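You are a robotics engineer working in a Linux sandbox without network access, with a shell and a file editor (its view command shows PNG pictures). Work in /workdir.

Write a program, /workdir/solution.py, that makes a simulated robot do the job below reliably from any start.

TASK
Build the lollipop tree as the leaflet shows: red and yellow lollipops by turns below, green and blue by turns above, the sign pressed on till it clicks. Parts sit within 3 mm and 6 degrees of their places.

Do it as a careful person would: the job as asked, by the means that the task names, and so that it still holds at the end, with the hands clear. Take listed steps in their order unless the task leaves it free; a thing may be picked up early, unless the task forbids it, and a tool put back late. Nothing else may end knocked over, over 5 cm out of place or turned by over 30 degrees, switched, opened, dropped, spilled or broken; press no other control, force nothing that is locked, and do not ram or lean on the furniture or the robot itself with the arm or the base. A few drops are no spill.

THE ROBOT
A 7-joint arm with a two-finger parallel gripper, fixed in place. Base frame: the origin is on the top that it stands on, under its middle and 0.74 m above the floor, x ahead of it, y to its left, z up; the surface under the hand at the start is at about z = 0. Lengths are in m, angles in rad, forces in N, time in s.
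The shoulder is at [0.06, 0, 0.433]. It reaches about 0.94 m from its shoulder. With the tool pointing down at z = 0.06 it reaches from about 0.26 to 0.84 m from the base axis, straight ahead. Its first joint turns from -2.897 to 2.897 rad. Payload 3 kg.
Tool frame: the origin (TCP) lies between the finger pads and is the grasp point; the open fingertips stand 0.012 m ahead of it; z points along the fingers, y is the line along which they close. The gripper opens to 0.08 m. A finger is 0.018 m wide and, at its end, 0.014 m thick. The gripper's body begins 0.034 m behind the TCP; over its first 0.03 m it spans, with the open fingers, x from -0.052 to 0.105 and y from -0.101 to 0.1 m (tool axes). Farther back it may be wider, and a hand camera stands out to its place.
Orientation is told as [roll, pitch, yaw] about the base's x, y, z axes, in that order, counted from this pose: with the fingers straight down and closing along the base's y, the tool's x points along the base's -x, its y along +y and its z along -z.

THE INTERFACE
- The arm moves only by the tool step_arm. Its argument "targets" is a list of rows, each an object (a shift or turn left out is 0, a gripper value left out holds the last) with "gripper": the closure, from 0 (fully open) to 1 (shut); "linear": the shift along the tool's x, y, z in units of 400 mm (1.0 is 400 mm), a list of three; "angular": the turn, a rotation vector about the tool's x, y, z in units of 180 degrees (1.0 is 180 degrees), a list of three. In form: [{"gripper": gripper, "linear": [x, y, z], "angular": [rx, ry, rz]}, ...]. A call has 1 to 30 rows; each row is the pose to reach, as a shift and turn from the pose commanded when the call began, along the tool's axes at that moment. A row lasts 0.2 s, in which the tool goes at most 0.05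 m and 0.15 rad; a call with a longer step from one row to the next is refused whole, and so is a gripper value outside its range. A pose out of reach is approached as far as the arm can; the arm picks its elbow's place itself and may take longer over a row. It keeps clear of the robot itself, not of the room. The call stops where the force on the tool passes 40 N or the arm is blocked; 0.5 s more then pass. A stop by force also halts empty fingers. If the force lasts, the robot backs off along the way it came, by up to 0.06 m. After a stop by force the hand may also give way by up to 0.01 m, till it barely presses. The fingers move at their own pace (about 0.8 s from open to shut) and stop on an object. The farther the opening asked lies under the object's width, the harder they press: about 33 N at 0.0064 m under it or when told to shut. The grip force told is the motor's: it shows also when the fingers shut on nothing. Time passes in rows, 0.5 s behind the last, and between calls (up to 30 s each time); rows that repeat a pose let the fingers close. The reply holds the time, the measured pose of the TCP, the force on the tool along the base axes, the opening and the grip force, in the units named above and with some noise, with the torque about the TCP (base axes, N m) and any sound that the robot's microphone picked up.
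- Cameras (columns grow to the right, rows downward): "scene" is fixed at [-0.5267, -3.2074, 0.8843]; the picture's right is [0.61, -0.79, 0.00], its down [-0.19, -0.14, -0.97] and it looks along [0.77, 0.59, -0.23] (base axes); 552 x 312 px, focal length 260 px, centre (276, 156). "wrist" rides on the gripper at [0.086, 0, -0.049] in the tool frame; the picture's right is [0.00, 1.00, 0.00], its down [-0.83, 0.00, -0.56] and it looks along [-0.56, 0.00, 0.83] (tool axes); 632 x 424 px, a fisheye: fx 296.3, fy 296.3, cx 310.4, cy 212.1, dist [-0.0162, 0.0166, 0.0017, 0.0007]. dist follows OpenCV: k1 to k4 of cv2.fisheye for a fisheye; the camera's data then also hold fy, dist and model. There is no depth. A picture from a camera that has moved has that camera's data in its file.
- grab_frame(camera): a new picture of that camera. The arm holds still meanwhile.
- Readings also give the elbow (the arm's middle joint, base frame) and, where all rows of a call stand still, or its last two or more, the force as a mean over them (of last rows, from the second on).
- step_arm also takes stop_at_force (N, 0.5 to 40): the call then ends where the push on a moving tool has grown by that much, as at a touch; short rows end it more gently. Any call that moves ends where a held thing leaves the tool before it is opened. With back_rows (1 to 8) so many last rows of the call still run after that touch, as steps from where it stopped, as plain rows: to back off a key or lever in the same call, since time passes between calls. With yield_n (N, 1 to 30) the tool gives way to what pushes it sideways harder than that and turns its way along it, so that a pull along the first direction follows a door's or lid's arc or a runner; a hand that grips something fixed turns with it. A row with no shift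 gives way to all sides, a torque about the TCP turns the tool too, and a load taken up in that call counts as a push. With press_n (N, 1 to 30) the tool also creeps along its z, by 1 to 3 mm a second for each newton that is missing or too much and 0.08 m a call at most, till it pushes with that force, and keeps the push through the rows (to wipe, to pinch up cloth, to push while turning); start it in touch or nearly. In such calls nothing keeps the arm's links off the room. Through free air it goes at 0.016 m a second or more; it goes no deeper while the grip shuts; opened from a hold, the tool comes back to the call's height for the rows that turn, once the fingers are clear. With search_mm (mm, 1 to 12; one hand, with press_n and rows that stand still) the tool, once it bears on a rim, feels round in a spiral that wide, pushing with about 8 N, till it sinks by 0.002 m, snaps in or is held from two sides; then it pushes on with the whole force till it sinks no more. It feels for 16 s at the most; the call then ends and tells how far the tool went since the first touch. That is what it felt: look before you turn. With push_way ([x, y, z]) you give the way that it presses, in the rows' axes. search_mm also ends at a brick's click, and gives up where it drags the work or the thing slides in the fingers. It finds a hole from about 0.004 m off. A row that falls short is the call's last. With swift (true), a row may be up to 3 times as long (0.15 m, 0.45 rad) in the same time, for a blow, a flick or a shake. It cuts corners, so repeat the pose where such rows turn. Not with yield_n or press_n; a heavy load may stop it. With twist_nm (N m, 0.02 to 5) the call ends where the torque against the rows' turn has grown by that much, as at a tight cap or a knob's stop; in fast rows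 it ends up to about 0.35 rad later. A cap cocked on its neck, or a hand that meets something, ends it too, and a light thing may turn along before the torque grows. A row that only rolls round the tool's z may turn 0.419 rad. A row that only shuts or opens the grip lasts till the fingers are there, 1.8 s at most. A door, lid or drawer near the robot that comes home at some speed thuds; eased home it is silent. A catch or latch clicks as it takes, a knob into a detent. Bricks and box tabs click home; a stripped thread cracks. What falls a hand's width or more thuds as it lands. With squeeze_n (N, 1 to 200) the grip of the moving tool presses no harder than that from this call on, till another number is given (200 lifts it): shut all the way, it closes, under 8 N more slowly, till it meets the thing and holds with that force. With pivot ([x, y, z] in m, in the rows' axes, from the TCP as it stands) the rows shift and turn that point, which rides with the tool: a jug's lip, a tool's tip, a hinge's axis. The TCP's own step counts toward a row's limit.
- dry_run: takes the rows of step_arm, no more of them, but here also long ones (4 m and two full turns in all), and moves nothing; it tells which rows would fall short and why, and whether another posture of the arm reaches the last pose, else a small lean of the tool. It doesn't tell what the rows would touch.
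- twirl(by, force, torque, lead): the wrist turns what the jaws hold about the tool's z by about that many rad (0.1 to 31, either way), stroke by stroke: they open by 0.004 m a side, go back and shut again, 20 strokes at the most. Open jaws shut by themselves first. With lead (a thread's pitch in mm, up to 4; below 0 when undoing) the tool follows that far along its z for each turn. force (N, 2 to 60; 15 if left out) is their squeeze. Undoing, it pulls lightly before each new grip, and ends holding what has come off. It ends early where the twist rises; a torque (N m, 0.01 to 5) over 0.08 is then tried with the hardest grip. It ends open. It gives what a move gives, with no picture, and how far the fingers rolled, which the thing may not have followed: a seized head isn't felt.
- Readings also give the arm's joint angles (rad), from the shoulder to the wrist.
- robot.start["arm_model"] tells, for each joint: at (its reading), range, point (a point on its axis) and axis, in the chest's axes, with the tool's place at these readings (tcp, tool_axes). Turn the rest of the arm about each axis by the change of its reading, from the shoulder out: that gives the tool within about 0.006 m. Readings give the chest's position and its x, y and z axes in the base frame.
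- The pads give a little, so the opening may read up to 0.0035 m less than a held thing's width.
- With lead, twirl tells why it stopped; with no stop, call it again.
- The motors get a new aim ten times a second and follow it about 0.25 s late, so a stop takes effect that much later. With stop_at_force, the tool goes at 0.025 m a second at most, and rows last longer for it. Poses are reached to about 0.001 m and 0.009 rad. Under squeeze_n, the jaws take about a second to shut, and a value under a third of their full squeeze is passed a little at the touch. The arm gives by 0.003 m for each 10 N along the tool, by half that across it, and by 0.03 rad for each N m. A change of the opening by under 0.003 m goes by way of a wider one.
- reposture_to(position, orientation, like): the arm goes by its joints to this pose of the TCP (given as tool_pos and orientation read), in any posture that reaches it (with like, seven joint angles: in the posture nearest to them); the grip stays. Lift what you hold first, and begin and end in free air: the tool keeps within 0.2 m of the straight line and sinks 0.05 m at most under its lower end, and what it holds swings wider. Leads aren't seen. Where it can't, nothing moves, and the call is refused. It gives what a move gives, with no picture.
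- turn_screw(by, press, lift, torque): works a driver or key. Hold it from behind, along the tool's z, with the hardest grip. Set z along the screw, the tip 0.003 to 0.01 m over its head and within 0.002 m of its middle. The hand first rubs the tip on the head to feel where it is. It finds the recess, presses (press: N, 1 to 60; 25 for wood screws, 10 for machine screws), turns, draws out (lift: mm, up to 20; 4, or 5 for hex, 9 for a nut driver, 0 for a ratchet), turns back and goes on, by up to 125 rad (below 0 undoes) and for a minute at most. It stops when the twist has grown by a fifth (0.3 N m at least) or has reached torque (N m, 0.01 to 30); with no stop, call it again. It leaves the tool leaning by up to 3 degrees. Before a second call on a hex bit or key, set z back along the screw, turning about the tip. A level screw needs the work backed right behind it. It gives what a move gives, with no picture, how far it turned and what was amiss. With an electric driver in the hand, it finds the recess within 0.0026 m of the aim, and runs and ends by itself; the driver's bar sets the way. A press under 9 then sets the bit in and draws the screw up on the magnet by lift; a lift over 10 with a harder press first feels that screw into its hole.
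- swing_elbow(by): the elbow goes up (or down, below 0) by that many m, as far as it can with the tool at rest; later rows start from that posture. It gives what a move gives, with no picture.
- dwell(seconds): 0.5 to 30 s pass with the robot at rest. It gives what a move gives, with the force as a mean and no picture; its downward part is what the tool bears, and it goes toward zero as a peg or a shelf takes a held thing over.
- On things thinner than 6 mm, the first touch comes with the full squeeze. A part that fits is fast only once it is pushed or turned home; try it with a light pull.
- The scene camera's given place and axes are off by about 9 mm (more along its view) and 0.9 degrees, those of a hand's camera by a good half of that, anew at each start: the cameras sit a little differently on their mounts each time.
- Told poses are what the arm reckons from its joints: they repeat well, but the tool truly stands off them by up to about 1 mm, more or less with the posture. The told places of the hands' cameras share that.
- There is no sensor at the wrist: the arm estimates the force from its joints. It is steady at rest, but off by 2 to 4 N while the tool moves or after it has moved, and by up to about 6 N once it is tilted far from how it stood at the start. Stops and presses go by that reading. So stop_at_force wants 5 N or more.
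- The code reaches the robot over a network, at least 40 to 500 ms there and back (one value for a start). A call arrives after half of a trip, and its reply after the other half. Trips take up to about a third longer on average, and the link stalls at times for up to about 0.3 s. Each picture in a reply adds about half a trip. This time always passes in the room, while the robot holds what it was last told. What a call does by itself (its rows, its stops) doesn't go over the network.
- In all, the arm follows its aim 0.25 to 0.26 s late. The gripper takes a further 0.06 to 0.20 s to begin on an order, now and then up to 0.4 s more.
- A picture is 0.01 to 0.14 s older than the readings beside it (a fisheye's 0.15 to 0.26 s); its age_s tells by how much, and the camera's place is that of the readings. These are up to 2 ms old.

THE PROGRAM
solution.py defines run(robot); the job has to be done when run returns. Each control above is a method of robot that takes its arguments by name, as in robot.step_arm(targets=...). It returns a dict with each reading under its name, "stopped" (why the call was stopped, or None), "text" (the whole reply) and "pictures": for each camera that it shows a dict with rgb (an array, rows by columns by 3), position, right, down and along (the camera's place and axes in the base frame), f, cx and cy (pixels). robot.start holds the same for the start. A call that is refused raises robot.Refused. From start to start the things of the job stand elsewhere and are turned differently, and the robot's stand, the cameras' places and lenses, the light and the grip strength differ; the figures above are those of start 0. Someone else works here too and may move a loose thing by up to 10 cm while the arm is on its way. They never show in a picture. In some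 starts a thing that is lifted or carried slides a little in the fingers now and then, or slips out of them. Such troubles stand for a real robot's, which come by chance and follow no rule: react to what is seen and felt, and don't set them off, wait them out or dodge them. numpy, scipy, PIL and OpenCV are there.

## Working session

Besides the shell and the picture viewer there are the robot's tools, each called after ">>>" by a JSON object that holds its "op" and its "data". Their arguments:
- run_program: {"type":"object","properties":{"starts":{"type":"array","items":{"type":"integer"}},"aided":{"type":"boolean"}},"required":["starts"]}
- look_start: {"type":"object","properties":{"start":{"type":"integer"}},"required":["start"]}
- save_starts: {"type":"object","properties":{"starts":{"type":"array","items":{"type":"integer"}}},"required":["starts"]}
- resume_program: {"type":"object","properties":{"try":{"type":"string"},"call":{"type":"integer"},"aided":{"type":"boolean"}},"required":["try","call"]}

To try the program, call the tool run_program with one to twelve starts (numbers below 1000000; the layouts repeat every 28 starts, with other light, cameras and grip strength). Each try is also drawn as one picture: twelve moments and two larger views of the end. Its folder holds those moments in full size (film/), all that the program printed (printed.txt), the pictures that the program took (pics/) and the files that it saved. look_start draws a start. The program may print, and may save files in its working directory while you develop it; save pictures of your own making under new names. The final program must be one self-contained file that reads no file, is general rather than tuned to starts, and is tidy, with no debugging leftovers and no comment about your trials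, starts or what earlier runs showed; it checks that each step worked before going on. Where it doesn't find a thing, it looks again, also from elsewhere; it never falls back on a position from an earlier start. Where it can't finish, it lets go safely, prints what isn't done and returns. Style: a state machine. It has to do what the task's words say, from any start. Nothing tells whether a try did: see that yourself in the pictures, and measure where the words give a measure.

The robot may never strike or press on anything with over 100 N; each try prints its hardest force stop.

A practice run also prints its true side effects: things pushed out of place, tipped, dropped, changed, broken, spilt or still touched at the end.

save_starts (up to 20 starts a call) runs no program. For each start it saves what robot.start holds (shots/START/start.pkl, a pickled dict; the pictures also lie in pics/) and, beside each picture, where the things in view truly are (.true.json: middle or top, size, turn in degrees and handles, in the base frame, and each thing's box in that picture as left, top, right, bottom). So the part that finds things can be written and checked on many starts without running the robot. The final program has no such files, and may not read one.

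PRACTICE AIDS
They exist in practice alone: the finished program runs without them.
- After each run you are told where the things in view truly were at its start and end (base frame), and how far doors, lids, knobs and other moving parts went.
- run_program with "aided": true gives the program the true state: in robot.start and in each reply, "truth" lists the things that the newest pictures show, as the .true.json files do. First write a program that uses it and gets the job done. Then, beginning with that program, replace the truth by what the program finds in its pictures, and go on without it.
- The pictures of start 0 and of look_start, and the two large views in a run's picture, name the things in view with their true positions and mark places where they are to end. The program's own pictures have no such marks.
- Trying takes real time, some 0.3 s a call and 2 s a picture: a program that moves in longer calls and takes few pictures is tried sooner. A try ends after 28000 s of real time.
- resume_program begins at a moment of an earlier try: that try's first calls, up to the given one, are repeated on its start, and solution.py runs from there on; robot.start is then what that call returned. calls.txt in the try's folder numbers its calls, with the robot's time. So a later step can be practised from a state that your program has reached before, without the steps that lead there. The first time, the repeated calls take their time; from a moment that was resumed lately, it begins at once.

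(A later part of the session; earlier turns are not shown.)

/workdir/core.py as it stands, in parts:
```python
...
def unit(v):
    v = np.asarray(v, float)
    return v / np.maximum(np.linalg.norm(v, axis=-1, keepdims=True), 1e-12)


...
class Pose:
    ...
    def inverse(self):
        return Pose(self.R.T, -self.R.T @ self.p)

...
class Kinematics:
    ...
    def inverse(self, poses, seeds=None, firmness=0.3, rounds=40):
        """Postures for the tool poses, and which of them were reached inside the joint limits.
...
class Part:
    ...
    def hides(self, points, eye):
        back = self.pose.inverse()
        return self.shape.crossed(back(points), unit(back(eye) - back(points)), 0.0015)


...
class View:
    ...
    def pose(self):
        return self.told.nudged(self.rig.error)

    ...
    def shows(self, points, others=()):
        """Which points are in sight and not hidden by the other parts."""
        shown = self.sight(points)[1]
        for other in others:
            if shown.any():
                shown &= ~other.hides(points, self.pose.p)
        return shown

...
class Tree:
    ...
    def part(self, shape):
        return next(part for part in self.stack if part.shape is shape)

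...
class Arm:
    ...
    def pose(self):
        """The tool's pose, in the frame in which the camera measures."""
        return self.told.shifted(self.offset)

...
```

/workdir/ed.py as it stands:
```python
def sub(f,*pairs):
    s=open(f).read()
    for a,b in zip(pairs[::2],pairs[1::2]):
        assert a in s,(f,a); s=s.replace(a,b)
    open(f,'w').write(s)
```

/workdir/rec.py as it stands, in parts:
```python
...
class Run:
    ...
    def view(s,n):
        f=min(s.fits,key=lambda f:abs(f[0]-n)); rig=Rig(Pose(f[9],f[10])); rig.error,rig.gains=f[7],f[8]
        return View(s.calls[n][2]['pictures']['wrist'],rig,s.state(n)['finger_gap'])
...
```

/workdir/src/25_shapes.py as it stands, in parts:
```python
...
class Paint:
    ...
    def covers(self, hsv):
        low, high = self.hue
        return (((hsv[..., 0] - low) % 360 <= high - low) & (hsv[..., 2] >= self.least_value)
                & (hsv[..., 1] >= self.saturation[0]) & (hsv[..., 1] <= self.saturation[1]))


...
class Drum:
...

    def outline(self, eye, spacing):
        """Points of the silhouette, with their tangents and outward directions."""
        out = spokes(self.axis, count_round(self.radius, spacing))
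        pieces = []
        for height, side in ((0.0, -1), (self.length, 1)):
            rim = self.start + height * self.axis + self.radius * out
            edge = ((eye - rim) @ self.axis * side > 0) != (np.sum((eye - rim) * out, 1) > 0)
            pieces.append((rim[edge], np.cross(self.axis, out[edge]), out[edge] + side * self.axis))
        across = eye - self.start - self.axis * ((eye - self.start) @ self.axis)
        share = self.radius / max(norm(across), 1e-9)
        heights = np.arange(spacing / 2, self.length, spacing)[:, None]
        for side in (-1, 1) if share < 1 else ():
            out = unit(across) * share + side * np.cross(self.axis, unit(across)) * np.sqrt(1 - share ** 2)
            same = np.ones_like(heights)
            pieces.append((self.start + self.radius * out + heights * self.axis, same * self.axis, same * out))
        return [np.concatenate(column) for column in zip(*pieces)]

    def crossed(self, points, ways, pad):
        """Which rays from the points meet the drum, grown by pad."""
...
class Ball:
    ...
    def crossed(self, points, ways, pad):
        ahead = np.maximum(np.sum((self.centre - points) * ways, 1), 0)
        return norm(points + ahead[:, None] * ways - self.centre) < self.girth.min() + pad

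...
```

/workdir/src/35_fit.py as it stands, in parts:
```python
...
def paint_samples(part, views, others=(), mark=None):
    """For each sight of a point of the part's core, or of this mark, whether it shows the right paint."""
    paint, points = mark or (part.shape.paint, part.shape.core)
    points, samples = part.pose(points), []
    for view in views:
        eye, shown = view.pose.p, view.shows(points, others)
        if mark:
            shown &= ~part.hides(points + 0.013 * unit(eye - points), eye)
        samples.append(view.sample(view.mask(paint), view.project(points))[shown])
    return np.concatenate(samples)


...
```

>>> {"op": "run_program", "data": {"starts": [31,38,55,42]}}

```text
start 31: the program ran to its end; ended at 570 s after 296 calls; force stops 0; side effects: none; picture: runs/025_start31/film.png
truly, at the start (base frame, m): tree foot middle [0.548, -0.159, 0.093], turned 117.0 degrees; large lollipop middle [0.672, -0.448, 0.055], turned 151.0 degrees; large lollipop middle [0.252, -0.054, 0.055], turned 148.0 degrees; large lollipop middle [0.606, -0.469, 0.055], turned -129.0 degrees; large lollipop middle [0.22, -0.114, 0.055], turned -132.0 degrees; large lollipop middle [0.588, -0.402, 0.055], turned -9.0 degrees; large lollipop middle [0.267, -0.098, 0.055], turned -12.0 degrees; large lollipop middle [0.648, -0.492, 0.055], turned 71.0 degrees; large tier middle [0.749, -0.266, 0.017], turned 129.0 degrees; large lollipop middle [0.238, -0.007, 0.055], turned 108.0 degrees; large lollipop middle [0.63, -0.426, 0.055], turned -169.0 degrees; large lollipop middle [0.564, -0.446, 0.055], turned -129.0 degrees; small tier middle [0.44, 0.028, 0.017], turned 149.0 degrees; spacer tube middle [0.398, 0.154, 0.034],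 turned 129.0 degrees; swirl sign middle [0.354, 0.208, 0.051], turned -171.0 degrees; peg board middle [0.376, 0.181, 0.013], turned 129.0 degrees
truly, at the end (base frame, m): tree foot middle [0.548, -0.159, 0.093], turned 117.0 degrees; large lollipop middle [0.672, -0.448, 0.055], turned 151.0 degrees; large lollipop middle [0.252, -0.054, 0.055], turned 148.0 degrees; large lollipop middle [0.606, -0.469, 0.055], turned -129.0 degrees; large lollipop middle [0.22, -0.114, 0.055], turned -132.0 degrees; large lollipop middle [0.19, -0.023, 0.055], turned -92.0 degrees; large lollipop middle [0.588, -0.402, 0.055], turned -9.0 degrees; large lollipop middle [0.267, -0.098, 0.055], turned -12.0 degrees; large lollipop middle [0.648, -0.492, 0.055], turned 71.0 degrees; large tier middle [0.548, -0.159, 0.057], turned 7.0 degrees; large lollipop middle [0.238, -0.007, 0.055], turned 108.0 degrees; large lollipop middle [0.63, -0.426, 0.055], turned -169.0 degrees; large lollipop middle [0.564, -0.446, 0.055], turned -129.0 degrees; large lollipop middle [0.205, -0.068, 0.055], turned -132.0 degrees; small tier middle [0.44, 0.028, 0.017], turned 149.0 degrees; spacer tube middle [0.398, 0.154, 0.034], turned 129.0 degrees
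The spacer is not where it was.
The spacer is not where it was.
The spacer is not where it was.
Not on the tree: 1 x spacer, 1 x small tier, 1 x sign, 4 x red lollipop, 4 x yellow lollipop, 2 x green lollipop, 2 x blue lollipop
calls 296 clock 569.7 real 729

start 38: the program ran to its end; ended at 970 s after 574 calls; force stops 0; side effects: none; picture: runs/025_start38/film.png
truly, at the start (base frame, m): tree foot middle [0.471, 0.279, 0.093], turned 161.0 degrees; large lollipop middle [0.266, 0.122, 0.055], turned -127.0 degrees; large lollipop middle [0.323, 0.085, 0.055], turned -47.0 degrees; large lollipop middle [0.229, 0.063, 0.055], turned -7.0 degrees; large lollipop middle [0.312, 0.134, 0.055], turned 73.0 degrees; large tier middle [0.724, 0.299, 0.017], turned -141.0 degrees; large lollipop middle [0.218, 0.112, 0.055], turned -167.0 degrees; large lollipop middle [0.636, 0.055, 0.055], turned -99.0 degrees; large lollipop middle [0.276, 0.074, 0.055], turned -47.0 degrees; small tier middle [0.29, 0.274, 0.017], turned -179.0 degrees; spacer tube middle [0.165, 0.287, 0.034], turned 158.0 degrees; swirl sign middle [0.1, 0.314, 0.051], turned -142.0 degrees; peg board middle [0.133, 0.3, 0.013], turned 158.0 degrees
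truly, at the end (base frame, m): tree foot middle [0.471, 0.279, 0.093], turned 161.0 degrees; large lollipop middle [0.422, 0.222, 0.094], turned 161.0 degrees; large lollipop middle [0.546, 0.285, 0.094], turned 89.0 degrees; large lollipop middle [0.413, 0.328, 0.094], turned -169.0 degrees; large lollipop middle [0.465, 0.354, 0.094], turned 6.0 degrees; large lollipop middle [0.52, 0.336, 0.094], turned -30.0 degrees; large lollipop middle [0.476, 0.204, 0.094], turned 49.0 degrees; large lollipop middle [0.527, 0.23, 0.094], turned 165.0 degrees; large lollipop middle [0.396, 0.273, 0.094], turned 118.0 degrees; large tier middle [0.471, 0.279, 0.057], turned 94.0 degrees; large lollipop middle [0.505, 0.321, 0.172], turned 171.0 degrees; large lollipop middle [0.428, 0.314, 0.172], turned -171.0 degrees; large lollipop middle [0.437, 0.238, 0.172], turned -95.0 degrees; large lollipop middle [0.513, 0.246, 0.172], turned -104.0 degrees; small tier middle [0.471, 0.28, 0.135], turned 141.0 degrees; swirl sign middle [0.471, 0.279, 0.208], turned -131.0 degrees
The stick did not meet the bottom of its socket.
The tree is built.
calls 574 clock 969.6 real 1203

start 55: the program ran to its end; ended at 1748 s after 835 calls; force stops 0; side effects: none; picture: runs/025_start55/film.png
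truly, at the start (base frame, m): tree foot middle [0.505, 0.067, 0.093], turned -23.0 degrees; large lollipop middle [0.27, 0.118, 0.055], turned 7.0 degrees; large lollipop middle [0.716, 0.123, 0.055], turned 34.0 degrees; large lollipop middle [0.312, 0.174, 0.055], turned 87.0 degrees; large lollipop middle [0.365, 0.129, 0.055], turned -153.0 degrees; large lollipop middle [0.669, 0.127, 0.055], turned -126.0 degrees; large lollipop middle [0.264, 0.168, 0.055], turned -73.0 degrees; large tier middle [0.292, -0.037, 0.017], turned 28.0 degrees; large lollipop middle [0.316, 0.125, 0.055], turned 46.0 degrees; large lollipop middle [0.359, 0.179, 0.055], turned 87.0 degrees; small tier middle [0.742, -0.045, 0.017], turned 25.0 degrees; leaflet middle [0.472, 0.34, 0.133], turned 0.0 degrees; lollipop block middle [0.314, 0.149, 0.015], turned 7.0 degrees; large lollipop carton middle [0.09, 0.45, 0.05], turned -4.0 degrees
truly, at the end (base frame, m): tree foot middle [0.505, 0.067, 0.093], turned -23.0 degrees; large lollipop middle [0.558, 0.121, 0.094], turned -106.0 degrees; large lollipop middle [0.505, -0.007, 0.094], turned 74.0 degrees; large lollipop middle [0.558, 0.014, 0.094], turned 163.0 degrees; large lollipop middle [0.43, 0.067, 0.094], turned 16.0 degrees; large lollipop middle [0.452, 0.014, 0.094], turned -125.0 degrees; large lollipop middle [0.505, 0.143, 0.094], turned 132.0 degrees; large lollipop middle [0.452, 0.121, 0.094], turned -169.0 degrees; large lollipop middle [0.815, 0.0, 0.01], turned -122.0 degrees; large tier middle [0.505, 0.068, 0.057], turned 45.0 degrees; large lollipop middle [0.764, 0.117, 0.055], turned -6.0 degrees; large lollipop middle [0.317, 0.125, 0.055], turned 47.0 degrees; large lollipop middle [0.36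, 0.179, 0.055], turned 87.0 degrees; large lollipop middle [0.721, 0.171, 0.055], turned 114.0 degrees; small tier middle [0.505, 0.068, 0.135], turned 136.0 degrees; swirl sign middle [0.505, 0.067, 0.208], turned -150.0 degrees
The spacer is not where it was.
The spacer is not where it was.
The spacer is not where it was.
The red lollipop is not clearly seen in the fingers.
The red lollipop is not clearly seen in the fingers.
The red lollipop is not clearly seen in the fingers.
The yellow lollipop has slid in the fingers.
The way to the tree was cut short.
The yellow lollipop has slipped out of the fingers.
The hand did not get through.
The hand did not get through.
The hand did not get through.
The hand did not get through.
The yellow lollipop is not where it was.
Not on the tree: 1 x yellow lollipop, 2 x green lollipop, 2 x blue lollipop
calls 835 clock 1747.9 real 1928

start 42: the program ran to its end; ended at 509 s after 249 calls; force stops 0; side effects: none; picture: runs/025_start42/film.png
truly, at the start (base frame, m): tree foot middle [0.547, -0.183, 0.093], turned 140.0 degrees; large lollipop middle [0.595, -0.473, 0.055], turned 112.0 degrees; large lollipop middle [0.319, 0.011, 0.055], turned -177.0 degrees; large lollipop middle [0.531, -0.447, 0.055], turned -168.0 degrees; large lollipop middle [0.327, -0.056, 0.055], turned -97.0 degrees; large lollipop middle [0.251, 0.002, 0.055], turned -57.0 degrees; large lollipop middle [0.56, -0.384, 0.055], turned -48.0 degrees; large lollipop middle [0.357, -0.016, 0.055], turned 23.0 degrees; large lollipop middle [0.548, -0.491, 0.055], turned 32.0 degrees; large tier middle [0.723, -0.275, 0.017], turned 118.0 degrees; large lollipop middle [0.281, 0.041, 0.055], turned 143.0 degrees;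 large lollipop middle [0.577, -0.429, 0.055], turned 152.0 degrees; large lollipop middle [0.513, -0.402, 0.055], turned -168.0 degrees; large lollipop middle [0.289, -0.027, 0.055], turned -97.0 degrees; small tier middle [0.48, 0.009, 0.017], turned 120.0 degrees; spacer tube middle [0.429, 0.15, 0.034], turned 131.0 degrees
truly, at the end (base frame, m): tree foot middle [0.547, -0.183, 0.093], turned 140.0 degrees; large lollipop middle [0.595, -0.473, 0.055], turned 112.0 degrees; large lollipop middle [0.319, 0.011, 0.055], turned -177.0 degrees; large lollipop middle [0.531, -0.447, 0.055], turned -168.0 degrees; large lollipop middle [0.327, -0.056, 0.055], turned -97.0 degrees; large lollipop middle [0.251, 0.002, 0.055], turned -57.0 degrees; large lollipop middle [0.56, -0.384, 0.055], turned -48.0 degrees; large lollipop middle [0.357, -0.016, 0.055], turned 23.0 degrees; large lollipop middle [0.548, -0.491, 0.055], turned 32.0 degrees; large tier middle [0.548, -0.184, 0.057], turned -130.0 degrees; large lollipop middle [0.281, 0.041, 0.055], turned 143.0 degrees; large lollipop middle [0.577, -0.429, 0.055], turned 152.0 degrees; large lollipop middle [0.513, -0.402, 0.055], turned -168.0 degrees; large lollipop middle [0.289, -0.027, 0.055], turned -97.0 degrees; small tier middle [0.48, 0.009, 0.017], turned 120.0 degrees; spacer tube middle [0.429, 0.15, 0.034], turned 131.0 degrees
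The spacer is not where it was.
The spacer is not where it was.
The spacer is not where it was.
The spacer is not where it was.
Not on the tree: 1 x spacer, 1 x small tier, 1 x sign, 4 x red lollipop, 4 x yellow lollipop, 2 x green lollipop, 2 x blue lollipop
calls 249 clock 509.4 real 607
```

```bash
cd /workdir && grep -n -B14 -A3 "SETBACK The spacer" runs/025_start31/log.txt | cut -c1-220 | head -80;  grep -n -B6 -A1 "SETBACK The spacer" runs/025_start42/log.txt | cut -c1-220 | head -50
```

```text
37-   has_moved False
38-   fit@53 foot x1 score 1.00 shift [0.0, -0.0, 0.0] turn [-0.0, 0.0, 0.0]
39-[54] t=94 thread large tier
40-   push 0.3
41-[56] t=102 release large tier
42-[58] t=105 check large tier
43-   fit@59 large tier x1 score 0.93 shift [-0.4, -0.9, -0.1] turn [0.1, -0.4, 0.0]
44-[59] t=105 choose large tier
45-   route spacer [398.3, 154.0, 12.0]  ( 2.97 (0.25 0.0)) 0.02 [ 0.37  0.19  0.04  2.66  0.26  0.52 -2.81] 0.4s
46-[59] t=105 approach spacer
47-   travel [0.26, 0.33, 0.33, 0.16]
48-   fit@66 spacer x1 score 0.90 shift [-0.6, 0.1, -0.2] turn [-0.1, 0.7, 0.0]
49-   fit@68 spacer x1 score 0.52 shift [0.4, -0.3, 0.9] turn [0.4, 0.2, 0.0]
50-   fit@68 spacer x1 score 0.52 shift [0.4, -0.3, 0.9] turn [0.4, 0.2, 0.0]
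51:   SETBACK The spacer is not where it was. | 
52-[68] t=120 recover spacer
53-[69] t=123 survey spacer
54-[71] t=125 search spacer
--
65-   travel [0.33, 0.33, 0.33, 0.33]
66-[105] t=166 take_stock spacer
67-   fit@105 spacer x1 score 0.70 shift [-1.8, 5.8, -0.0] turn [0.0, -0.0, -0.0]
68-   fit@105 spacer x2 score 0.47 shift [-1.3, 2.2, -3.5] turn [0.2, 5.5, -0.1]
69-   fit@105 spacer x12 score 0.61 shift [3.1, -0.8, -3.9] turn [2.2, -31.5, -134.1]
70-   fit@105 sign x1 score 0.00 shift [13.1, 18.3, -8.5] turn [-0.2, -12.0, 9.2]
71-   loose [('small ', [440.3, 28.3, 0.0]), ('yellow', [588.5, -402.4, 89.0]), ('blue l', [631.2, -426.7, 89.0]), ('yellow', [251.6, -54.7, 89.0]), ('yellow', [649.2, -492.2, 89.0]), ('red lo', [672.3, -446.7, 89.0]), (
72-[105] t=166 choose spacer
73-   route spacer [398.1, 154.2, 12.2]  ( 1.4 (0.25 0.0)) 0.08 [ 0.34  0.18  0.06  2.69  0.53  0.44 -2.53] 0.6s
74-[105] t=166 approach spacer
75-   travel [0.33, 0.33, 0.33, 0.16]
76-   fit@111 spacer x1 score 1.00 shift [-0.1, -0.5, 0.5] turn [0.6, 0.1, 0.0]
77-   fit@113 spacer x1 score 0.78 shift [0.0, -0.1, 0.2] turn [-0.0, -0.3, 0.0]
78-   fit@113 spacer x12 score 0.79 shift [-0.3, 0.2, 0.0] turn [1.4, -0.4, 150.0]
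79:   SETBACK The spacer is not where it was. | 
80-[113] t=212 recover spacer
81-[114] t=216 survey spacer
82-[116] t=217 search spacer
--
164-   travel [0.33, 0.33, 0.33, 0.33]
165-   travel [0.33, 0.33, 0.33, 0.33]
166-   travel [0.33, 0.33, 0.33, 0.33]
167-[245] t=456 take_stock spacer
168-   fit@245 spacer x1 score 0.65 shift [0.2, 10.1, 0.0] turn [0.0, -0.0, -0.0]
169-   fit@245 red head x1 score 0.90 shift [-3.2, 5.8, 0.0] turn [0.0, -0.0, -0.0]
170-   fit@245 yellow head x1 score 0.97 shift [-2.4, 4.2, 0.0] turn [0.0, 0.0, -0.0]
171-   loose [('spacer', [398.7, 153.9, 12.0]), ('small ', [440.5, 28.3, 0.0]), ('yellow', [649.3, -492.2, 89.0]), ('yellow', [588.8, -402.4, 89.0]), ('blue l', [631.6, -426.8, 89.0]), ('blue l', [205.0, -66.7, 89.0]), (
172-[245] t=456 choose spacer
173-   route spacer [398.7, 153.9, 12.0]  ( 6.11 (-0.3 0.0)) 0.02 [0.36 0.21 0.04 2.62 0.28 0.58 0.31] 0.7s
174-[245] t=456 approach spacer
175-   travel [0.33, 0.33, 0.33, 0.16]
176-   fit@250 spacer x1 score 0.00 shift [0.1, 0.1, -0.0] turn [-0.3, -0.2, 0.0]
177-   fit@250 spacer x1 score 0.00 shift [0.1, 0.1, -0.0] turn [-0.3, -0.2, 0.0]
178:   SETBACK The spacer is not where it was. | 
179-[250] t=483 recover spacer
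180-[251] t=484 survey spacer
181-[253] t=486 search spacer
43-   route spacer [428.5, 149.1, 12.0]  ( 2.97 (0.25 0.0)) 0.01 [ 0.32  0.24  0.04  2.57  0.22  0.56 -2.81] 0.4s
44-[61] t=113 approach spacer
45-   travel [0.26, 0.33, 0.33, 0.16]
46-   fit@68 spacer x1 score 1.00 shift [0.6, 0.3, -0.0] turn [-0.3, 0.9, 0.0]
47-   fit@70 spacer x1 score 0.70 shift [0.1, 0.4, 0.6] turn [0.6, 0.4, 0.0]
48-   fit@70 spacer x1 score 0.70 shift [0.1, 0.4, 0.6] turn [0.6, 0.4, 0.0]
49:   SETBACK The spacer is not where it was. | 
50-[70] t=130 recover spacer
--
67-[107] t=178 choose spacer
68-   route spacer [429.3, 149.6, 12.0]  ( 1.4 (0.0 0.0)) 0.08 [ 0.38  0.21  0.    2.71  0.    0.22 -1.01] 0.3s
69-[107] t=178 approach spacer
70-   travel [0.33, 0.33, 0.33, 0.16]
71-   fit@112 spacer x1 score 0.00 shift [0.2, 0.0, 0.0] turn [0.2, -0.1, 0.0]
72-   fit@112 spacer x1 score 0.00 shift [0.2, 0.0, 0.0] turn [0.2, -0.1, 0.0]
73:   SETBACK The spacer is not where it was. | 
74-[112] t=217 recover spacer
--
94-[149] t=262 approach spacer
95-   travel [0.33, 0.33, 0.33, 0.16]
96-   fit@155 spacer x1 score 0.59 shift [-0.1, 0.1, 0.0] turn [-0.2, 0.5, 0.0]
97-   fit@155 spacer x1 score 0.59 shift [-0.1, 0.1, 0.0] turn [-0.2, 0.5, 0.0]
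98-   fit@157 spacer x1 score 0.14 shift [0.2, 0.2, 0.4] turn [0.4, -0.1, 0.0]
99-   fit@157 spacer x1 score 0.14 shift [0.2, 0.2, 0.4] turn [0.4, -0.1, 0.0]
100:   SETBACK The spacer is not where it was. | 
101-[157] t=303 recover spacer
--
119-   route spacer [429.2, 149.6, 12.0]  ( 1.92 (0.25 0.0)) 0.16 [ 0.27  0.21  0.12  2.66  0.73  0.34 -2.23] 0.4s
120-[194] t=351 approach spacer
121-   travel [0.33, 0.33, 0.33, 0.16]
122-   fit@200 spacer x1 score 1.00 shift [0.0, 0.1, 0.2] turn [0.0, -0.2, 0.0]
123-   fit@202 spacer x1 score 0.63 shift [0.2, -0.0, 0.2] turn [-0.0, 0.2, 0.0]
124-   fit@202 spacer x1 score 0.63 shift [0.2, -0.0, 0.2] turn [-0.0, 0.2, 0.0]
125:   SETBACK The spacer is not where it was. | 
126-[202] t=395 recover spacer
```

```bash
cd /workdir && python3 - <<'PY'
from ed import sub
sub('src/35_fit.py',"""        eye, shown = view.pose.p, view.shows(points, others)
        if mark:
            shown &= ~part.hides(points + 0.013 * unit(eye - points), eye)
""","""        shown = view.shows(points, others)
        if mark:
            shown &= ~part.shape.covers(mark[1], part.pose.inverse()(view.pose.p))
""")
sub('src/25_shapes.py',"""    def outline(self, eye, spacing):
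        \"\"\"The visible edges""","""    def covers(self, points, eye):
        \"\"\"Which of its points are hidden by a solid that they do not lie in.\"\"\"
        ways = unit(eye - points)
        return np.any([solid.crossed(points, ways, 0.0015) & ~solid.crossed(points, -ways, 0.0)
                       for solid in self.solids], 0)

    def outline(self, eye, spacing):
        \"\"\"The visible edges""")
PY
./build.sh; grep -n "SETBACK\|stopped\|\] t=.*\(choose\|lay_down\|replan\)\|route" runs/025_start55/log.txt | cut -c1-200 | sed -n 1,200p | grep -v "choose" | tail -62
```

```text
16:   route large tier [291.9, -37.3, -0.0]  ( 5.59 (-0.35 0.0)) 0.6 [-0.16  0.07  0.    2.88  0.03  0.54  0.02] 1.3s
31:   route large tier [291.6, -36.8, -0.3]  0.52 0.0 [0.11 0.15 0.01 2.31 0.12 1.02 0.2 ] 3.1s
41:   call 58 step_arm stopped:  heard: thud [-0.7, -0.3, 1.6]
45:   route spacer [869.6, 28.1, 12.0]  ( 0.0 (0.25 0.0)) 0.0 [ 0.04  1.09 -0.    1.13 -0.01  0.67  0.04] 0.3s
51:   SETBACK The spacer is not where it was. | 
74:   route spacer [869.2, 28.0, 12.0]  ( 3.14 (-0.3 0.0)) 0.0 [ 0.04  1.06 -0.01  1.2  -0.01  0.58 -3.1 ] 1.0s
79:   SETBACK The spacer is not where it was. | 
101:   route spacer [869.4, 28.1, 12.0]  ( 2.62 (-0.3 0.0)) 0.01 [ 0.1   1.09 -0.07  1.13 -0.17  0.68 -2.42] 1.0s
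106:   SETBACK The spacer is not where it was. | 
129:   route spacer [869.4, 27.8, 12.0]  ( 0.52 (0.45 0.0)) 0.46 [-0.08  1.04  0.14  1.28  0.26  0.45 -0.77] 2.2s
144:   route spacer [869.6, 28.2, 12.1]  2.27 0.0 [ 0.15  0.2   0.    2.21 -0.01  1.18 -3.15] 3.7s
154:   route small tier [741.8, -44.5, -0.0]  ( 5.41 (0.0 0.0)) 0.04 [-0.06  0.79 -0.    1.64 -0.    0.71  0.37] 0.2s
169:   route small tier [741.8, -44.5, -0.4]  1.57 0.0 [ 0.15  0.01  0.    2.56  0.    0.57 -1.06] 2.4s
183:   route sign [929.5, -7.3, 12.0]  ( -0.17 (0.75 0.0)) 0.53 [-0.19  1.18  0.29  1.13  0.37  0.18 -0.85] 3.1s
198:   route sign [929.6, -7.5, 12.2]  1.57 0.03 [ 0.19  0.36  0.06  1.95 -0.21  1.57 -3.34] 5.8s
210:   call 265 step_arm stopped: stopped in row 15: the force on the tool changed by as much  heard: snap [-0.7, -1.8, 1.0]
216:   route red lollipop [767.7, 167.6, 89.0] (large tier 4.0) ( 5.59 (0.0 0.0)) 0.32 [ 0.23  0.81 -0.    1.42 -0.    0.91  0.93] 33.2s
231:   SETBACK The red lollipop is not clearly seen in the fingers. | 
238:   SETBACK The red lollipop is not clearly seen in the fingers. | 
245:   SETBACK The red lollipop is not clearly seen in the fingers. | 
279:   route red lollipop [768.8, 167.4, 88.8] (large tier 4.0) 3.84 0.52 [ 0.22  0.03 -0.    2.8   1.77  0.11 -2.06] 12.3s
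285:   call 337 step_arm stopped: stopped in row 18: the force on the tool changed by as much  heard: None [-0.6, -0.5, 0.5]
293:   route yellow lollipop [673.1, 177.2, 89.0] (large tier 3.0) ( 2.27 (-0.38 0.0)) 0.38 [ 0.46  0.54 -0.15  1.96 -0.53  0.58 -1.48] 23.5s
308:   route yellow lollipop [672.7, 176.8, 89.2] (large tier 3.0) 1.4 0.4 [ 0.27  0.02 -0.    2.82 -0.42  0.4   0.42] 6.0s
317:   call 368 step_arm stopped: stopped in row 17: the force on the tool changed by as much  heard: None [-0.4, -1.5, 1.9]
325:   route yellow lollipop [715.0, 124.6, 89.0] (large tier 5.0) ( 0.7 (-0.2 0.0)) 0.32 [ 0.23  0.72 -0.02  1.55 -0.09  1.05 -0.43] 7.3s
345:   route yellow lollipop [714.7, 124.7, 89.3] (large tier 5.0) 2.27 0.06 [-0.14  0.13  0.05  2.66  0.49  0.39 -1.68] 3.6s
352:   call 399 step_arm stopped: stopped in row 17: the force on the tool changed by as much  heard: None [-0.3, -0.8, 1.8]
360:   route red lollipop [668.6, 127.1, 89.0] (large tier 2.0) ( 0.17 (-0.2 0.0)) 0.32 [0.2  0.61 0.   1.75 0.01 0.98 0.03] 9.3s
377:   route red lollipop [667.7, 126.9, 88.6] (large tier 2.0) 3.14 0.04 [ 0.43  0.12 -0.05  2.68 -0.36  0.33  1.6 ] 4.0s
388:   call 430 step_arm stopped: stopped in row 19: the force on the tool changed by as much  heard: None [0.0, -2.2, 2.1]
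396:   route red lollipop [311.4, 172.2, 89.0] (large tier 6.0) ( 0.87 (-0.2 0.0)) 1.45 [ 0.61 -0.13  0.01  2.89 -0.09  0.57 -0.18] 13.3s
413:   route red lollipop [311.3, 174.0, 88.4] (large tier 6.0) 2.09 0.01 [-0.11  0.29  0.03  2.37  0.19  0.56 -2.15] 7.9s
420:   call 457 step_arm stopped: stopped in row 19: the force on the tool changed by as much  heard: None [0.7, -0.7, 1.5]
428:   route yellow lollipop [263.1, 168.4, 89.0] (large tier 1.0) ( 4.89 (-0.2 0.0)) 1.36 [ 0.59  0.1  -0.23  2.7  -2.51 -0.38 -1.98] 12.7s
444:   route yellow lollipop [264.3, 168.7, 89.3] (large tier 1.0) 4.01 0.19 [ 0.39  0.28 -0.04  2.4  -0.41  0.46 -3.21] 10.4s
449:   SETBACK The yellow lollipop has slid in the fingers. | 
468:   call 499 reposture_to stopped: the held thing left the tool; the commanded pose is now the  heard: thud, thud [0.9, -0.6, 0.8]
469:   SETBACK The way to the tree was cut short. | the held thing left the tool; the commanded pose is now the measured o
487:   route yellow lollipop [841.6, -20.4, 14.8] aside ( 1.57 (-1.55 0.0)) 0.2 [ 0.    1.09 -0.03  1.11 -0.07  0.85 -2.45] 3.0s
492:   SETBACK The hand did not get through. | 
507:   route yellow lollipop [841.3, -20.6, 16.0] aside ( 4.71 (1.55 0.0)) 0.14 [ 0.01  1.08 -0.03  1.15 -0.08  0.81  0.72] 3.1s
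512:   call 581 step_arm stopped: stopped in row 5: the force on the tool changed by as much a heard: None [0.8, -0.4, 2.0]
513:   SETBACK The hand did not get through. | stopped in row 5: the force on the tool changed by as much as was aske
528:   route yellow lollipop [841.6, -20.7, 15.5] aside ( 4.89 (1.55 -0.7)) 0.52 [-0.05  1.03  0.02  1.27  0.05  0.64 -0.12] 7.7s
533:   SETBACK The hand did not get through. | 
548:   route yellow lollipop [841.9, -20.4, 15.1] aside ( 1.75 (-1.55 0.7)) 0.53 [-0.1   1.04  0.09  1.25 -0.02  0.67 -3.24] 8.1s
553:   SETBACK The hand did not get through. | 
568:   route yellow lollipop [364.5, 129.9, 89.0] (large tier 1.0) ( 5.59 (0.2 -0.15)) 1.58 [ 0.4  -0.1   0.04  2.88 -0.55  0.47  1.62] 4.2s
588:   route yellow lollipop [364.5, 129.8, 89.3] (large tier 1.0) 3.32 0.16 [ 0.35  0.49  0.06  2.01 -0.24  1.12 -3.32] 5.4s
596:   call 710 step_arm stopped: stopped in row 19: the force on the tool changed by as much  heard: None [-1.2, 0.3, 2.9]
605:   route red lollipop [270.1, 118.0, 89.0] (large tier 0.0) ( 5.76 (0.2 0.0)) 1.46 [ 0.62  0.1   0.23  2.7   2.51 -0.37 -1.18] 11.7s
629:   route red lollipop [269.3, 118.8, 88.7] (large tier 0.0) 3.49 0.03 [ 0.29  0.63  0.02  1.76 -0.18  1.29 -3.23] 3.1s
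638:   call 750 step_arm stopped: stopped in row 18: the force on the tool changed by as much  heard: None [1.4, -1.0, 3.3]
659:   route yellow lollipop [807.4, -10.4, 65.1] (large tier 7.0) ( 3.49 (0.2 0.0)) 0.33 [-0.15  1.08  0.08  0.97  0.26  1.24  0.49] 1.9s
664:   SETBACK The yellow lollipop is not where it was. | 
```

```bash
cd /workdir && sed -n '216,280p;444,560p;640,700p' runs/025_start55/log.txt | cut -c1-260 | grep -v "   travel"
```

```text
   route red lollipop [767.7, 167.6, 89.0] (large tier 4.0) ( 5.59 (0.0 0.0)) 0.32 [ 0.23  0.81 -0.    1.42 -0.    0.91  0.93] 33.2s
[268] t=533 approach red lollipop
   fit@275 red head x1 score 0.76 shift [-0.0, 0.6, -0.0] turn [-0.0, -0.0, -0.0]
   fit@275 red head x1 score 0.76 shift [-0.0, 0.6, -0.0] turn [-0.0, -0.0, -0.0]
   fit@277 red head x1 score 0.73 shift [1.0, -0.4, 0.0] turn [0.0, 0.0, -0.0]
   fit@277 red head x1 score 0.73 shift [1.0, -0.4, 0.0] turn [0.0, 0.0, -0.0]
   fit@279 red head x1 score 0.73 shift [0.1, -0.3, -0.2] turn [-0.0, -0.0, -0.0]
   fit@279 red head x1 score 0.73 shift [0.1, -0.3, -0.2] turn [-0.0, -0.0, -0.0]
[279] t=579 grasp red lollipop
[282] t=585 gauge red lollipop
   has_moved True
   fit@283 held red head x22 score 0.91 shift [0.8, 0.5, 7.7] turn [-0.0, -0.0, -0.0]
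   along_streak 0.57
   gauged [-0.4, -0.7, 3.1]
   SETBACK The red lollipop is not clearly seen in the fingers. | 
[283] t=585 recover red lollipop
[283] t=585 gauge red lollipop
   has_moved True
   fit@284 held red head x22 score 0.92 shift [0.9, 0.5, 7.7] turn [-0.0, -0.0, -0.0]
   along_streak 0.57
   gauged [-0.4, -0.7, 3.2]
   SETBACK The red lollipop is not clearly seen in the fingers. | 
[284] t=585 recover red lollipop
[284] t=585 gauge red lollipop
   has_moved True
   fit@285 held red head x22 score 0.92 shift [0.8, 0.5, 7.7] turn [-0.0, -0.0, -0.0]
   along_streak 0.59
   gauged [-0.4, -0.7, 3.1]
   SETBACK The red lollipop is not clearly seen in the fingers. | 
[285] t=585 recover red lollipop
[285] t=585 survey red lollipop
[286] t=585 search red lollipop
[311] t=622 take_stock red lollipop
   loose [('blue l', [315.9, 125.0, 89.0]), ('yellow', [673.1, 177.2, 89.0]), ('yellow', [364.4, 129.7, 89.0]), ('yellow', [263.1, 168.4, 89.0]), ('blue l', [720.6, 172.8, 89.0]), ('yellow', [715.0, 124.6, 89.0]), ('red lo', [270.5, 117.8, 89.0]), ('green ', [
[311] t=622 gauge red lollipop
   has_moved True
   fit@312 held red head x22 score 0.78 shift [0.9, 0.7, 7.4] turn [-0.0, -0.0, -0.0]
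   along_streak 0.13
   gauged None
   has_moved True
   fit@316 held red head x22 score 0.82 shift [-0.9, 0.5, 9.3] turn [0.0, 0.0, -0.0]
   along_streak 0.77
   gauged [-0.9, -0.7, 4.8]
   has_moved True
   fit@319 held red head x22 score 0.87 shift [-0.7, 0.4, 9.4] turn [0.0, 0.0, -0.0]
   along_streak 0.77
   gauged [0.5, 0.4, 4.9]
[319] t=649 carry red lollipop
   REFUSED reposture_to it found no way there; nothing moved
   REFUSED reposture_to it found no way there; nothing moved
   REFUSED reposture_to it found no way there; nothing moved
   route red lollipop [768.8, 167.4, 88.8] (large tier 4.0) 3.84 0.52 [ 0.22  0.03 -0.    2.8   1.77  0.11 -2.06] 12.3s
[329] t=664 align red lollipop
   route yellow lollipop [264.3, 168.7, 89.3] (large tier 1.0) 4.01 0.19 [ 0.39  0.28 -0.04  2.4  -0.41  0.46 -3.21] 10.4s
[482] t=972 align yellow lollipop
   has_moved False
   fit@484 large tier x1 score 0.91 shift [0.3, 1.2, 0.5] turn [-0.3, -1.7, -0.9]
   has_moved True
   SETBACK The yellow lollipop has slid in the fingers. | 
[486] t=976 recover yellow lollipop
[487] t=979 gauge yellow lollipop
   has_moved True
   fit@488 held yellow head x22 score 0.90 shift [0.8, -0.2, 3.2] turn [-0.0, -0.0, 0.0]
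   along_streak 0.07
   gauged None
   has_moved True
   fit@494 held yellow head x22 score 0.67 shift [0.2, 0.4, 3.6] turn [-0.0, 0.0, -0.0]
   along_streak 0.78
   gauged [4.9, -0.8, -0.1]
   has_moved True
   fit@497 held yellow head x22 score 0.95 shift [0.8, 0.3, 3.0] turn [-0.0, -0.0, -0.0]
   along_streak 0.8
   gauged [6.6, 0.3, -0.5]
[497] t=994 carry yellow lollipop
   call 499 reposture_to stopped: the held thing left the tool; the commanded pose is now the  heard: thud, thud [0.9, -0.6, 0.8]
   SETBACK The way to the tree was cut short. | the held thing left the tool; the commanded pose is now the measured o
[499] t=999 recover yellow lollipop
[499] t=999 survey yellow lollipop
[501] t=1001 search yellow lollipop
[535] t=1049 take_stock yellow lollipop
   loose [('blue l', [315.6, 125.5, 89.0]), ('yellow', [364.6, 129.7, 89.0]), ('blue l', [719.9, 171.6, 89.0]), ('red lo', [270.4, 117.8, 89.0]), ('yellow!', [841.6, -20.4, 14.8]), ('green ', [762.4, 117.2, 89.0]), ('green ', [358.2, 177.5, 89.0])] foot [504.4
[535] t=1049 choose yellow lollipop
   route yellow lollipop [841.6, -20.4, 14.8] aside ( 1.57 (-1.55 0.0)) 0.2 [ 0.    1.09 -0.03  1.11 -0.07  0.85 -2.45] 3.0s
[535] t=1049 approach yellow lollipop
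   fit@541 yellow lollipop x1 score 1.00 shift [0.1, -0.5, 2.7] turn [-2.2, -0.9, 0.0]
   fit@543 yellow lollipop x1 score 0.96 shift [-0.0, -0.2, -0.5] turn [0.2, 0.1, -0.1]
   SETBACK The hand did not get through. | 
[544] t=1099 recover yellow lollipop
[545] t=1102 survey yellow lollipop
[547] t=1104 search yellow lollipop
[573] t=1144 take_stock yellow lollipop
   loose [('blue l', [315.5, 125.6, 89.0]), ('yellow', [364.5, 129.7, 89.0]), ('blue l', [720.1, 171.8, 89.0]), ('yellow!', [841.3, -20.6, 16.0]), ('green ', [762.9, 117.1, 89.0]), ('red lo', [270.3, 118.0, 89.0]), ('green ', [358.4, 177.2, 89.0])] foot [504.4
[573] t=1144 choose yellow lollipop
   route yellow lollipop [841.3, -20.6, 16.0] aside ( 4.71 (1.55 0.0)) 0.14 [ 0.01  1.08 -0.03  1.15 -0.08  0.81  0.72] 3.1s
[573] t=1144 approach yellow lollipop
   fit@578 yellow lollipop x1 score 1.00 shift [-0.1, 0.1, 0.0] turn [1.7, -0.2, -0.0]
   fit@580 yellow lollipop x1 score 1.00 shift [0.0, 0.3, -0.0] turn [3.1, 0.2, -0.0]
   call 581 step_arm stopped: stopped in row 5: the force on the tool changed by as much a heard: None [0.8, -0.4, 2.0]
   SETBACK The hand did not get through. | stopped in row 5: the force on the tool changed by as much as was aske
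[581] t=1189 recover yellow lollipop
[582] t=1193 survey yellow lollipop
[584] t=1194 search yellow lollipop
[609] t=1229 take_stock yellow lollipop
   loose [('blue l', [315.6, 125.5, 89.0]), ('yellow', [364.5, 129.9, 89.0]), ('blue l', [720.1, 171.8, 89.0]), ('red lo', [270.2, 118.0, 89.0]), ('yellow!', [841.6, -20.7, 15.5]), ('green ', [762.2, 117.1, 89.0]), ('green ', [358.6, 177.2, 89.0])] foot [504.3
[609] t=1229 choose yellow lollipop
   route yellow lollipop [841.6, -20.7, 15.5] aside ( 4.89 (1.55 -0.7)) 0.52 [-0.05  1.03  0.02  1.27  0.05  0.64 -0.12] 7.7s
[609] t=1229 approach yellow lollipop
   fit@614 yellow lollipop x1 score 1.00 shift [-0.3, 0.1, 0.3] turn [0.8, 0.4, -0.0]
   fit@616 yellow lollipop x1 score 0.99 shift [-0.0, 0.1, -0.1] turn [-1.0, -0.3, 0.0]
   SETBACK The hand did not get through. | 
[617] t=1276 recover yellow lollipop
[618] t=1279 survey yellow lollipop
[620] t=1281 search yellow lollipop
[645] t=1317 take_stock yellow lollipop
   loose [('blue l', [315.6, 125.5, 89.0]), ('yellow', [364.6, 129.9, 89.0]), ('blue l', [720.2, 171.9, 89.0]), ('yellow!', [841.9, -20.4, 15.1]), ('red lo', [270.3, 118.0, 89.0]), ('green ', [762.3, 116.9, 89.0]), ('green ', [358.6, 177.2, 89.0])] foot [504.4
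[645] t=1317 choose yellow lollipop
   route yellow lollipop [841.9, -20.4, 15.1] aside ( 1.75 (-1.55 0.7)) 0.53 [-0.1   1.04  0.09  1.25 -0.02  0.67 -3.24] 8.1s
[645] t=1317 approach yellow lollipop
   fit@651 yellow lollipop x1 score 1.00 shift [0.4, -0.1, 2.7] turn [-2.9, -0.2, 0.0]
   fit@653 yellow lollipop x1 score 0.99 shift [-0.3, -0.1, -1.1] turn [0.4, -0.0, -0.1]
   SETBACK The hand did not get through. | 
[654] t=1368 recover yellow lollipop
[655] t=1372 survey yellow lollipop
[657] t=1373 search yellow lollipop
   fit@751 large tier x1 score 0.94 shift [-0.1, -0.9, -0.7] turn [-0.3, 2.7, 0.1]
   twist 5.5
[752] t=1569 release red lollipop
[754] t=1572 check red lollipop
   fit@755 large tier x1 score 0.87 shift [0.5, 1.8, -0.5] turn [0.2, 0.8, -0.6]
[755] t=1572 choose red lollipop
[755] t=1572 survey red lollipop
[757] t=1574 search red lollipop
[783] t=1615 take_stock red lollipop
   loose [('blue l', [316.8, 125.7, 89.0]), ('blue l', [720.2, 171.8, 89.0]), ('green ', [762.3, 117.0, 89.0]), ('green ', [359.4, 177.2, 89.0]), ('yellow!', [807.4, -10.4, 65.1])] foot [504.7, 68.3, 0.0] err [-2.2, -1.5, -3.1, -2.8, -5.1, 2.4] stack [0, 45, 1
[783] t=1615 choose red lollipop
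   route yellow lollipop [807.4, -10.4, 65.1] (large tier 7.0) ( 3.49 (0.2 0.0)) 0.33 [-0.15  1.08  0.08  0.97  0.26  1.24  0.49] 1.9s
[783] t=1615 approach yellow lollipop
   fit@789 yellow lollipop x1 score 0.26 shift [7.5, -3.5, -1.4] turn [1.9, 8.8, 0.0]
   fit@789 yellow lollipop x5 score 0.29 shift [3.7, 1.7, 1.3] turn [-0.1, 1.0, 0.0]
   SETBACK The yellow lollipop is not where it was. | 
[789] t=1653 recover yellow lollipop
[790] t=1655 survey yellow lollipop
[792] t=1656 search yellow lollipop
[826] t=1705 take_stock yellow lollipop
   loose [('blue l', [316.5, 125.6, 89.0]), ('blue l', [720.2, 171.7, 89.0]), ('green ', [763.3, 116.9, 89.0]), ('green ', [359.7, 177.2, 89.0])] foot [504.7, 68.4, 0.0] err [-2.2, -1.5, -3.1, -2.8, -5.1, 2.4] stack [0, 45, 160, 136, -150] filled 7 leaflet 330
[826] t=1705 choose yellow lollipop
[826] t=1705 search yellow lollipop
[835] t=1748 take_stock yellow lollipop
   loose [('blue l', [720.3, 171.8, 89.0]), ('blue l', [316.6, 125.6, 89.0]), ('green ', [763.2, 117.0, 89.0]), ('green ', [359.7, 177.2, 89.0])] foot [504.7, 68.4, 0.0] err [-2.2, -1.5, -3.1, -2.8, -5.1, 2.4] stack [0, 45, 160, 136, -150] filled 7 leaflet 330
[835] t=1748 choose yellow lollipop
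[835] t=1748 search yellow lollipop
[835] t=1748 finish yellow lollipop
```

```bash
cd /workdir && python3 - <<'PY'
from rec import *
R=Run('025s55')
for n in [542,544,545,579,581,615,617,652,654]:
    c=R.calls[n]; r=c[2]
    print(n,c[0],len(c[1].get('targets',[])),r['text'][:900].replace('\n',' | '));print()
PY
python3 rec.py 025s55 3 0.8 - 283 541 543 580 653 789
```

```text
542 step_arm 10 clock: 1096.0 | tool_pos: [0.8382, -0.0173, 0.0553] | orientation: [0.004, 0.147, 2.47] | contact_force: [0.9, 1.2, 0.1] | moment: [-0.08, 0.02, 0.07] | finger_gap: 0.0426 | grip_force: 0.0 | joint angles: [0.002, 1.279, -0.017, 1.021, -0.117, 0.733, -2.389] | elbow: [0.3861, -0.0009, 0.4449] | joints allow a turn about the tool's z of: [4.887, -1.396] | chest position: [-0.0001, -0.0, 0.433] | chest axes: [[1.0, 0.0, 0.0], [0.0, 1.0, 0.0], [0.0, 0.0, 1.0]]

544 step_arm 5 clock: 1099.0 | tool_pos: [0.8432, -0.0209, 0.025] | orientation: [-0.005, 0.149, 2.469] | contact_force: [-2.3, 0.6, 7.9] | moment: [0.19, -0.07, 0.09] | finger_gap: 0.0422 | grip_force: 0.0 | joint angles: [-0.01, 1.398, -0.007, 0.88, -0.115, 0.747, -2.402] | elbow: [0.385, -0.004, 0.4061] | joints allow a turn about the tool's z of: [4.712, -1.396] | chest position: [-0.0002, -0.0, 0.433] | chest axes: [[1.0, 0.0, 0.0002], [0.0, 1.0, 0.0], [-0.0002, 0.0, 1.0]]

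545 step_arm 14 clock: 1102.5 | tool_pos: [0.8403, -0.0198, 0.1382] | orientation: [0.012, 0.113, 2.482] | contact_force: [0.0, -0.8, 1.2] | moment: [0.09, 0.06, -0.05] | finger_gap: 0.0426 | grip_force: 0.1 | joint angles: [-0.024, 1.103, 0.017, 1.112, -0.126, 0.848, -2.419] | elbow: [0.3791, -0.0059, 0.502] | joints allow a turn about the tool's z of: [4.887, -1.396] | chest position: [-0.0001, -0.0, 0.433] | chest axes: [[1.0, 0.0, 0.0], [0.0, 1.0, 0.0], [0.0, 0.0, 1.0]]

579 step_arm 11 clock: 1186.3 | tool_pos: [0.8381, -0.0183, 0.054] | orientation: [0.002, -0.108, -0.672] | contact_force: [0.9, -1.5, 1.0] | moment: [0.11, 0.08, 0.04] | finger_gap: 0.0426 | grip_force: 0.1 | joint angles: [-0.002, 1.3, -0.021, 0.974, -0.065, 0.782, 0.71] | elbow: [0.3872, -0.002, 0.4378] | joints allow a turn about the tool's z of: [1.571, -4.538] | chest position: [-0.0001, -0.0, 0.433] | chest axes: [[1.0, 0.0, 0.0], [0.0, 1.0, 0.0], [0.0, 0.0, 1.0]]

581 step_arm 5 clock: 1189.4 | tool_pos: [0.8437, -0.0198, 0.0243] | orientation: [0.0, -0.051, -0.67] | contact_force: [0.8, -0.4, 2.0] | moment: [0.05, 0.06, 0.03] | finger_gap: 0.0426 | grip_force: 0.1 | joint angles: [-0.021, 1.527, 0.003, 0.609, -0.04, 0.963, 0.672] | elbow: [0.379, -0.0062, 0.3641] | joints allow a turn about the tool's z of: [1.396, -4.363] | chest position: [-0.0001, -0.0, 0.433] | chest axes: [[1.0, 0.0, 0.0], [0.0, 1.0, 0.0], [0.0, 0.0, 1.0]] | stopped in row 5: the force on the tool changed by as much as was asked; the commanded pose now lies on the row's line, as far along as the tool got

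615 step_arm 11 clock: 1272.6 | tool_pos: [0.8352, -0.0226, 0.0527] | orientation: [0.049, -0.192, 0.046] | contact_force: [-1.9, -1.9, 0.8] | moment: [0.13, -0.14, 0.01] | finger_gap: 0.0426 | grip_force: 0.0 | joint angles: [-0.07, 1.234, 0.049, 1.145, 0.042, 0.579, -0.141] | elbow: [0.3848, -0.0191, 0.4599] | joints allow a turn about the tool's z of: [2.443, -3.84] | chest position: [-0.0001, -0.0, 0.433] | chest axes: [[1.0, 0.0, 0.0], [0.0, 1.0, 0.0], [0.0, 0.0, 1.0]]

617 step_arm 5 clock: 1275.5 | tool_pos: [0.842, -0.0206, 0.0232] | orientation: [0.04, -0.204, 0.042] | contact_force: [-1.9, -1.1, 5.6] | moment: [0.47, 0.06, -0.04] | finger_gap: 0.0426 | grip_force: 0.8 | joint angles: [-0.058, 1.342, 0.04, 1.021, 0.038, 0.578, -0.127] | elbow: [0.3858, -0.0159, 0.4239] | joints allow a turn about the tool's z of: [2.443, -3.84] | chest position: [-0.0002, -0.0, 0.433] | chest axes: [[1.0, 0.0, 0.0002], [0.0, 1.0, 0.0], [-0.0002, 0.0, 1.0]]

652 step_arm 10 clock: 1365.0 | tool_pos: [0.8339, -0.0221, 0.0549] | orientation: [-0.012, 0.23, -3.086] | contact_force: [0.8, -1.6, -1.3] | moment: [0.14, 0.16, 0.1] | finger_gap: 0.0426 | grip_force: 0.1 | joint angles: [-0.099, 1.21, 0.091, 1.206, -0.087, 0.501, -3.204] | elbow: [0.3839, -0.025, 0.4681] | joints allow a turn about the tool's z of: [5.76, -0.698] | chest position: [-0.0001, -0.0, 0.433] | chest axes: [[1.0, 0.0, 0.0], [0.0, 1.0, 0.0], [0.0, 0.0, 1.0]]

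654 step_arm 5 clock: 1368.0 | tool_pos: [0.843, -0.0213, 0.0241] | orientation: [-0.021, 0.221, -3.094] | contact_force: [-1.8, -0.9, 6.2] | moment: [0.37, 0.06, 0.06] | finger_gap: 0.0426 | grip_force: 0.4 | joint angles: [-0.096, 1.34, 0.098, 1.038, -0.087, 0.55, -3.204] | elbow: [0.3861, -0.023, 0.426] | joints allow a turn about the tool's z of: [5.585, -0.524] | chest position: [-0.0002, -0.0, 0.433] | chest axes: [[1.0, 0.0, 0.0002], [0.0, 1.0, 0.0], [-0.0002, 0.0, 1.0]]
```

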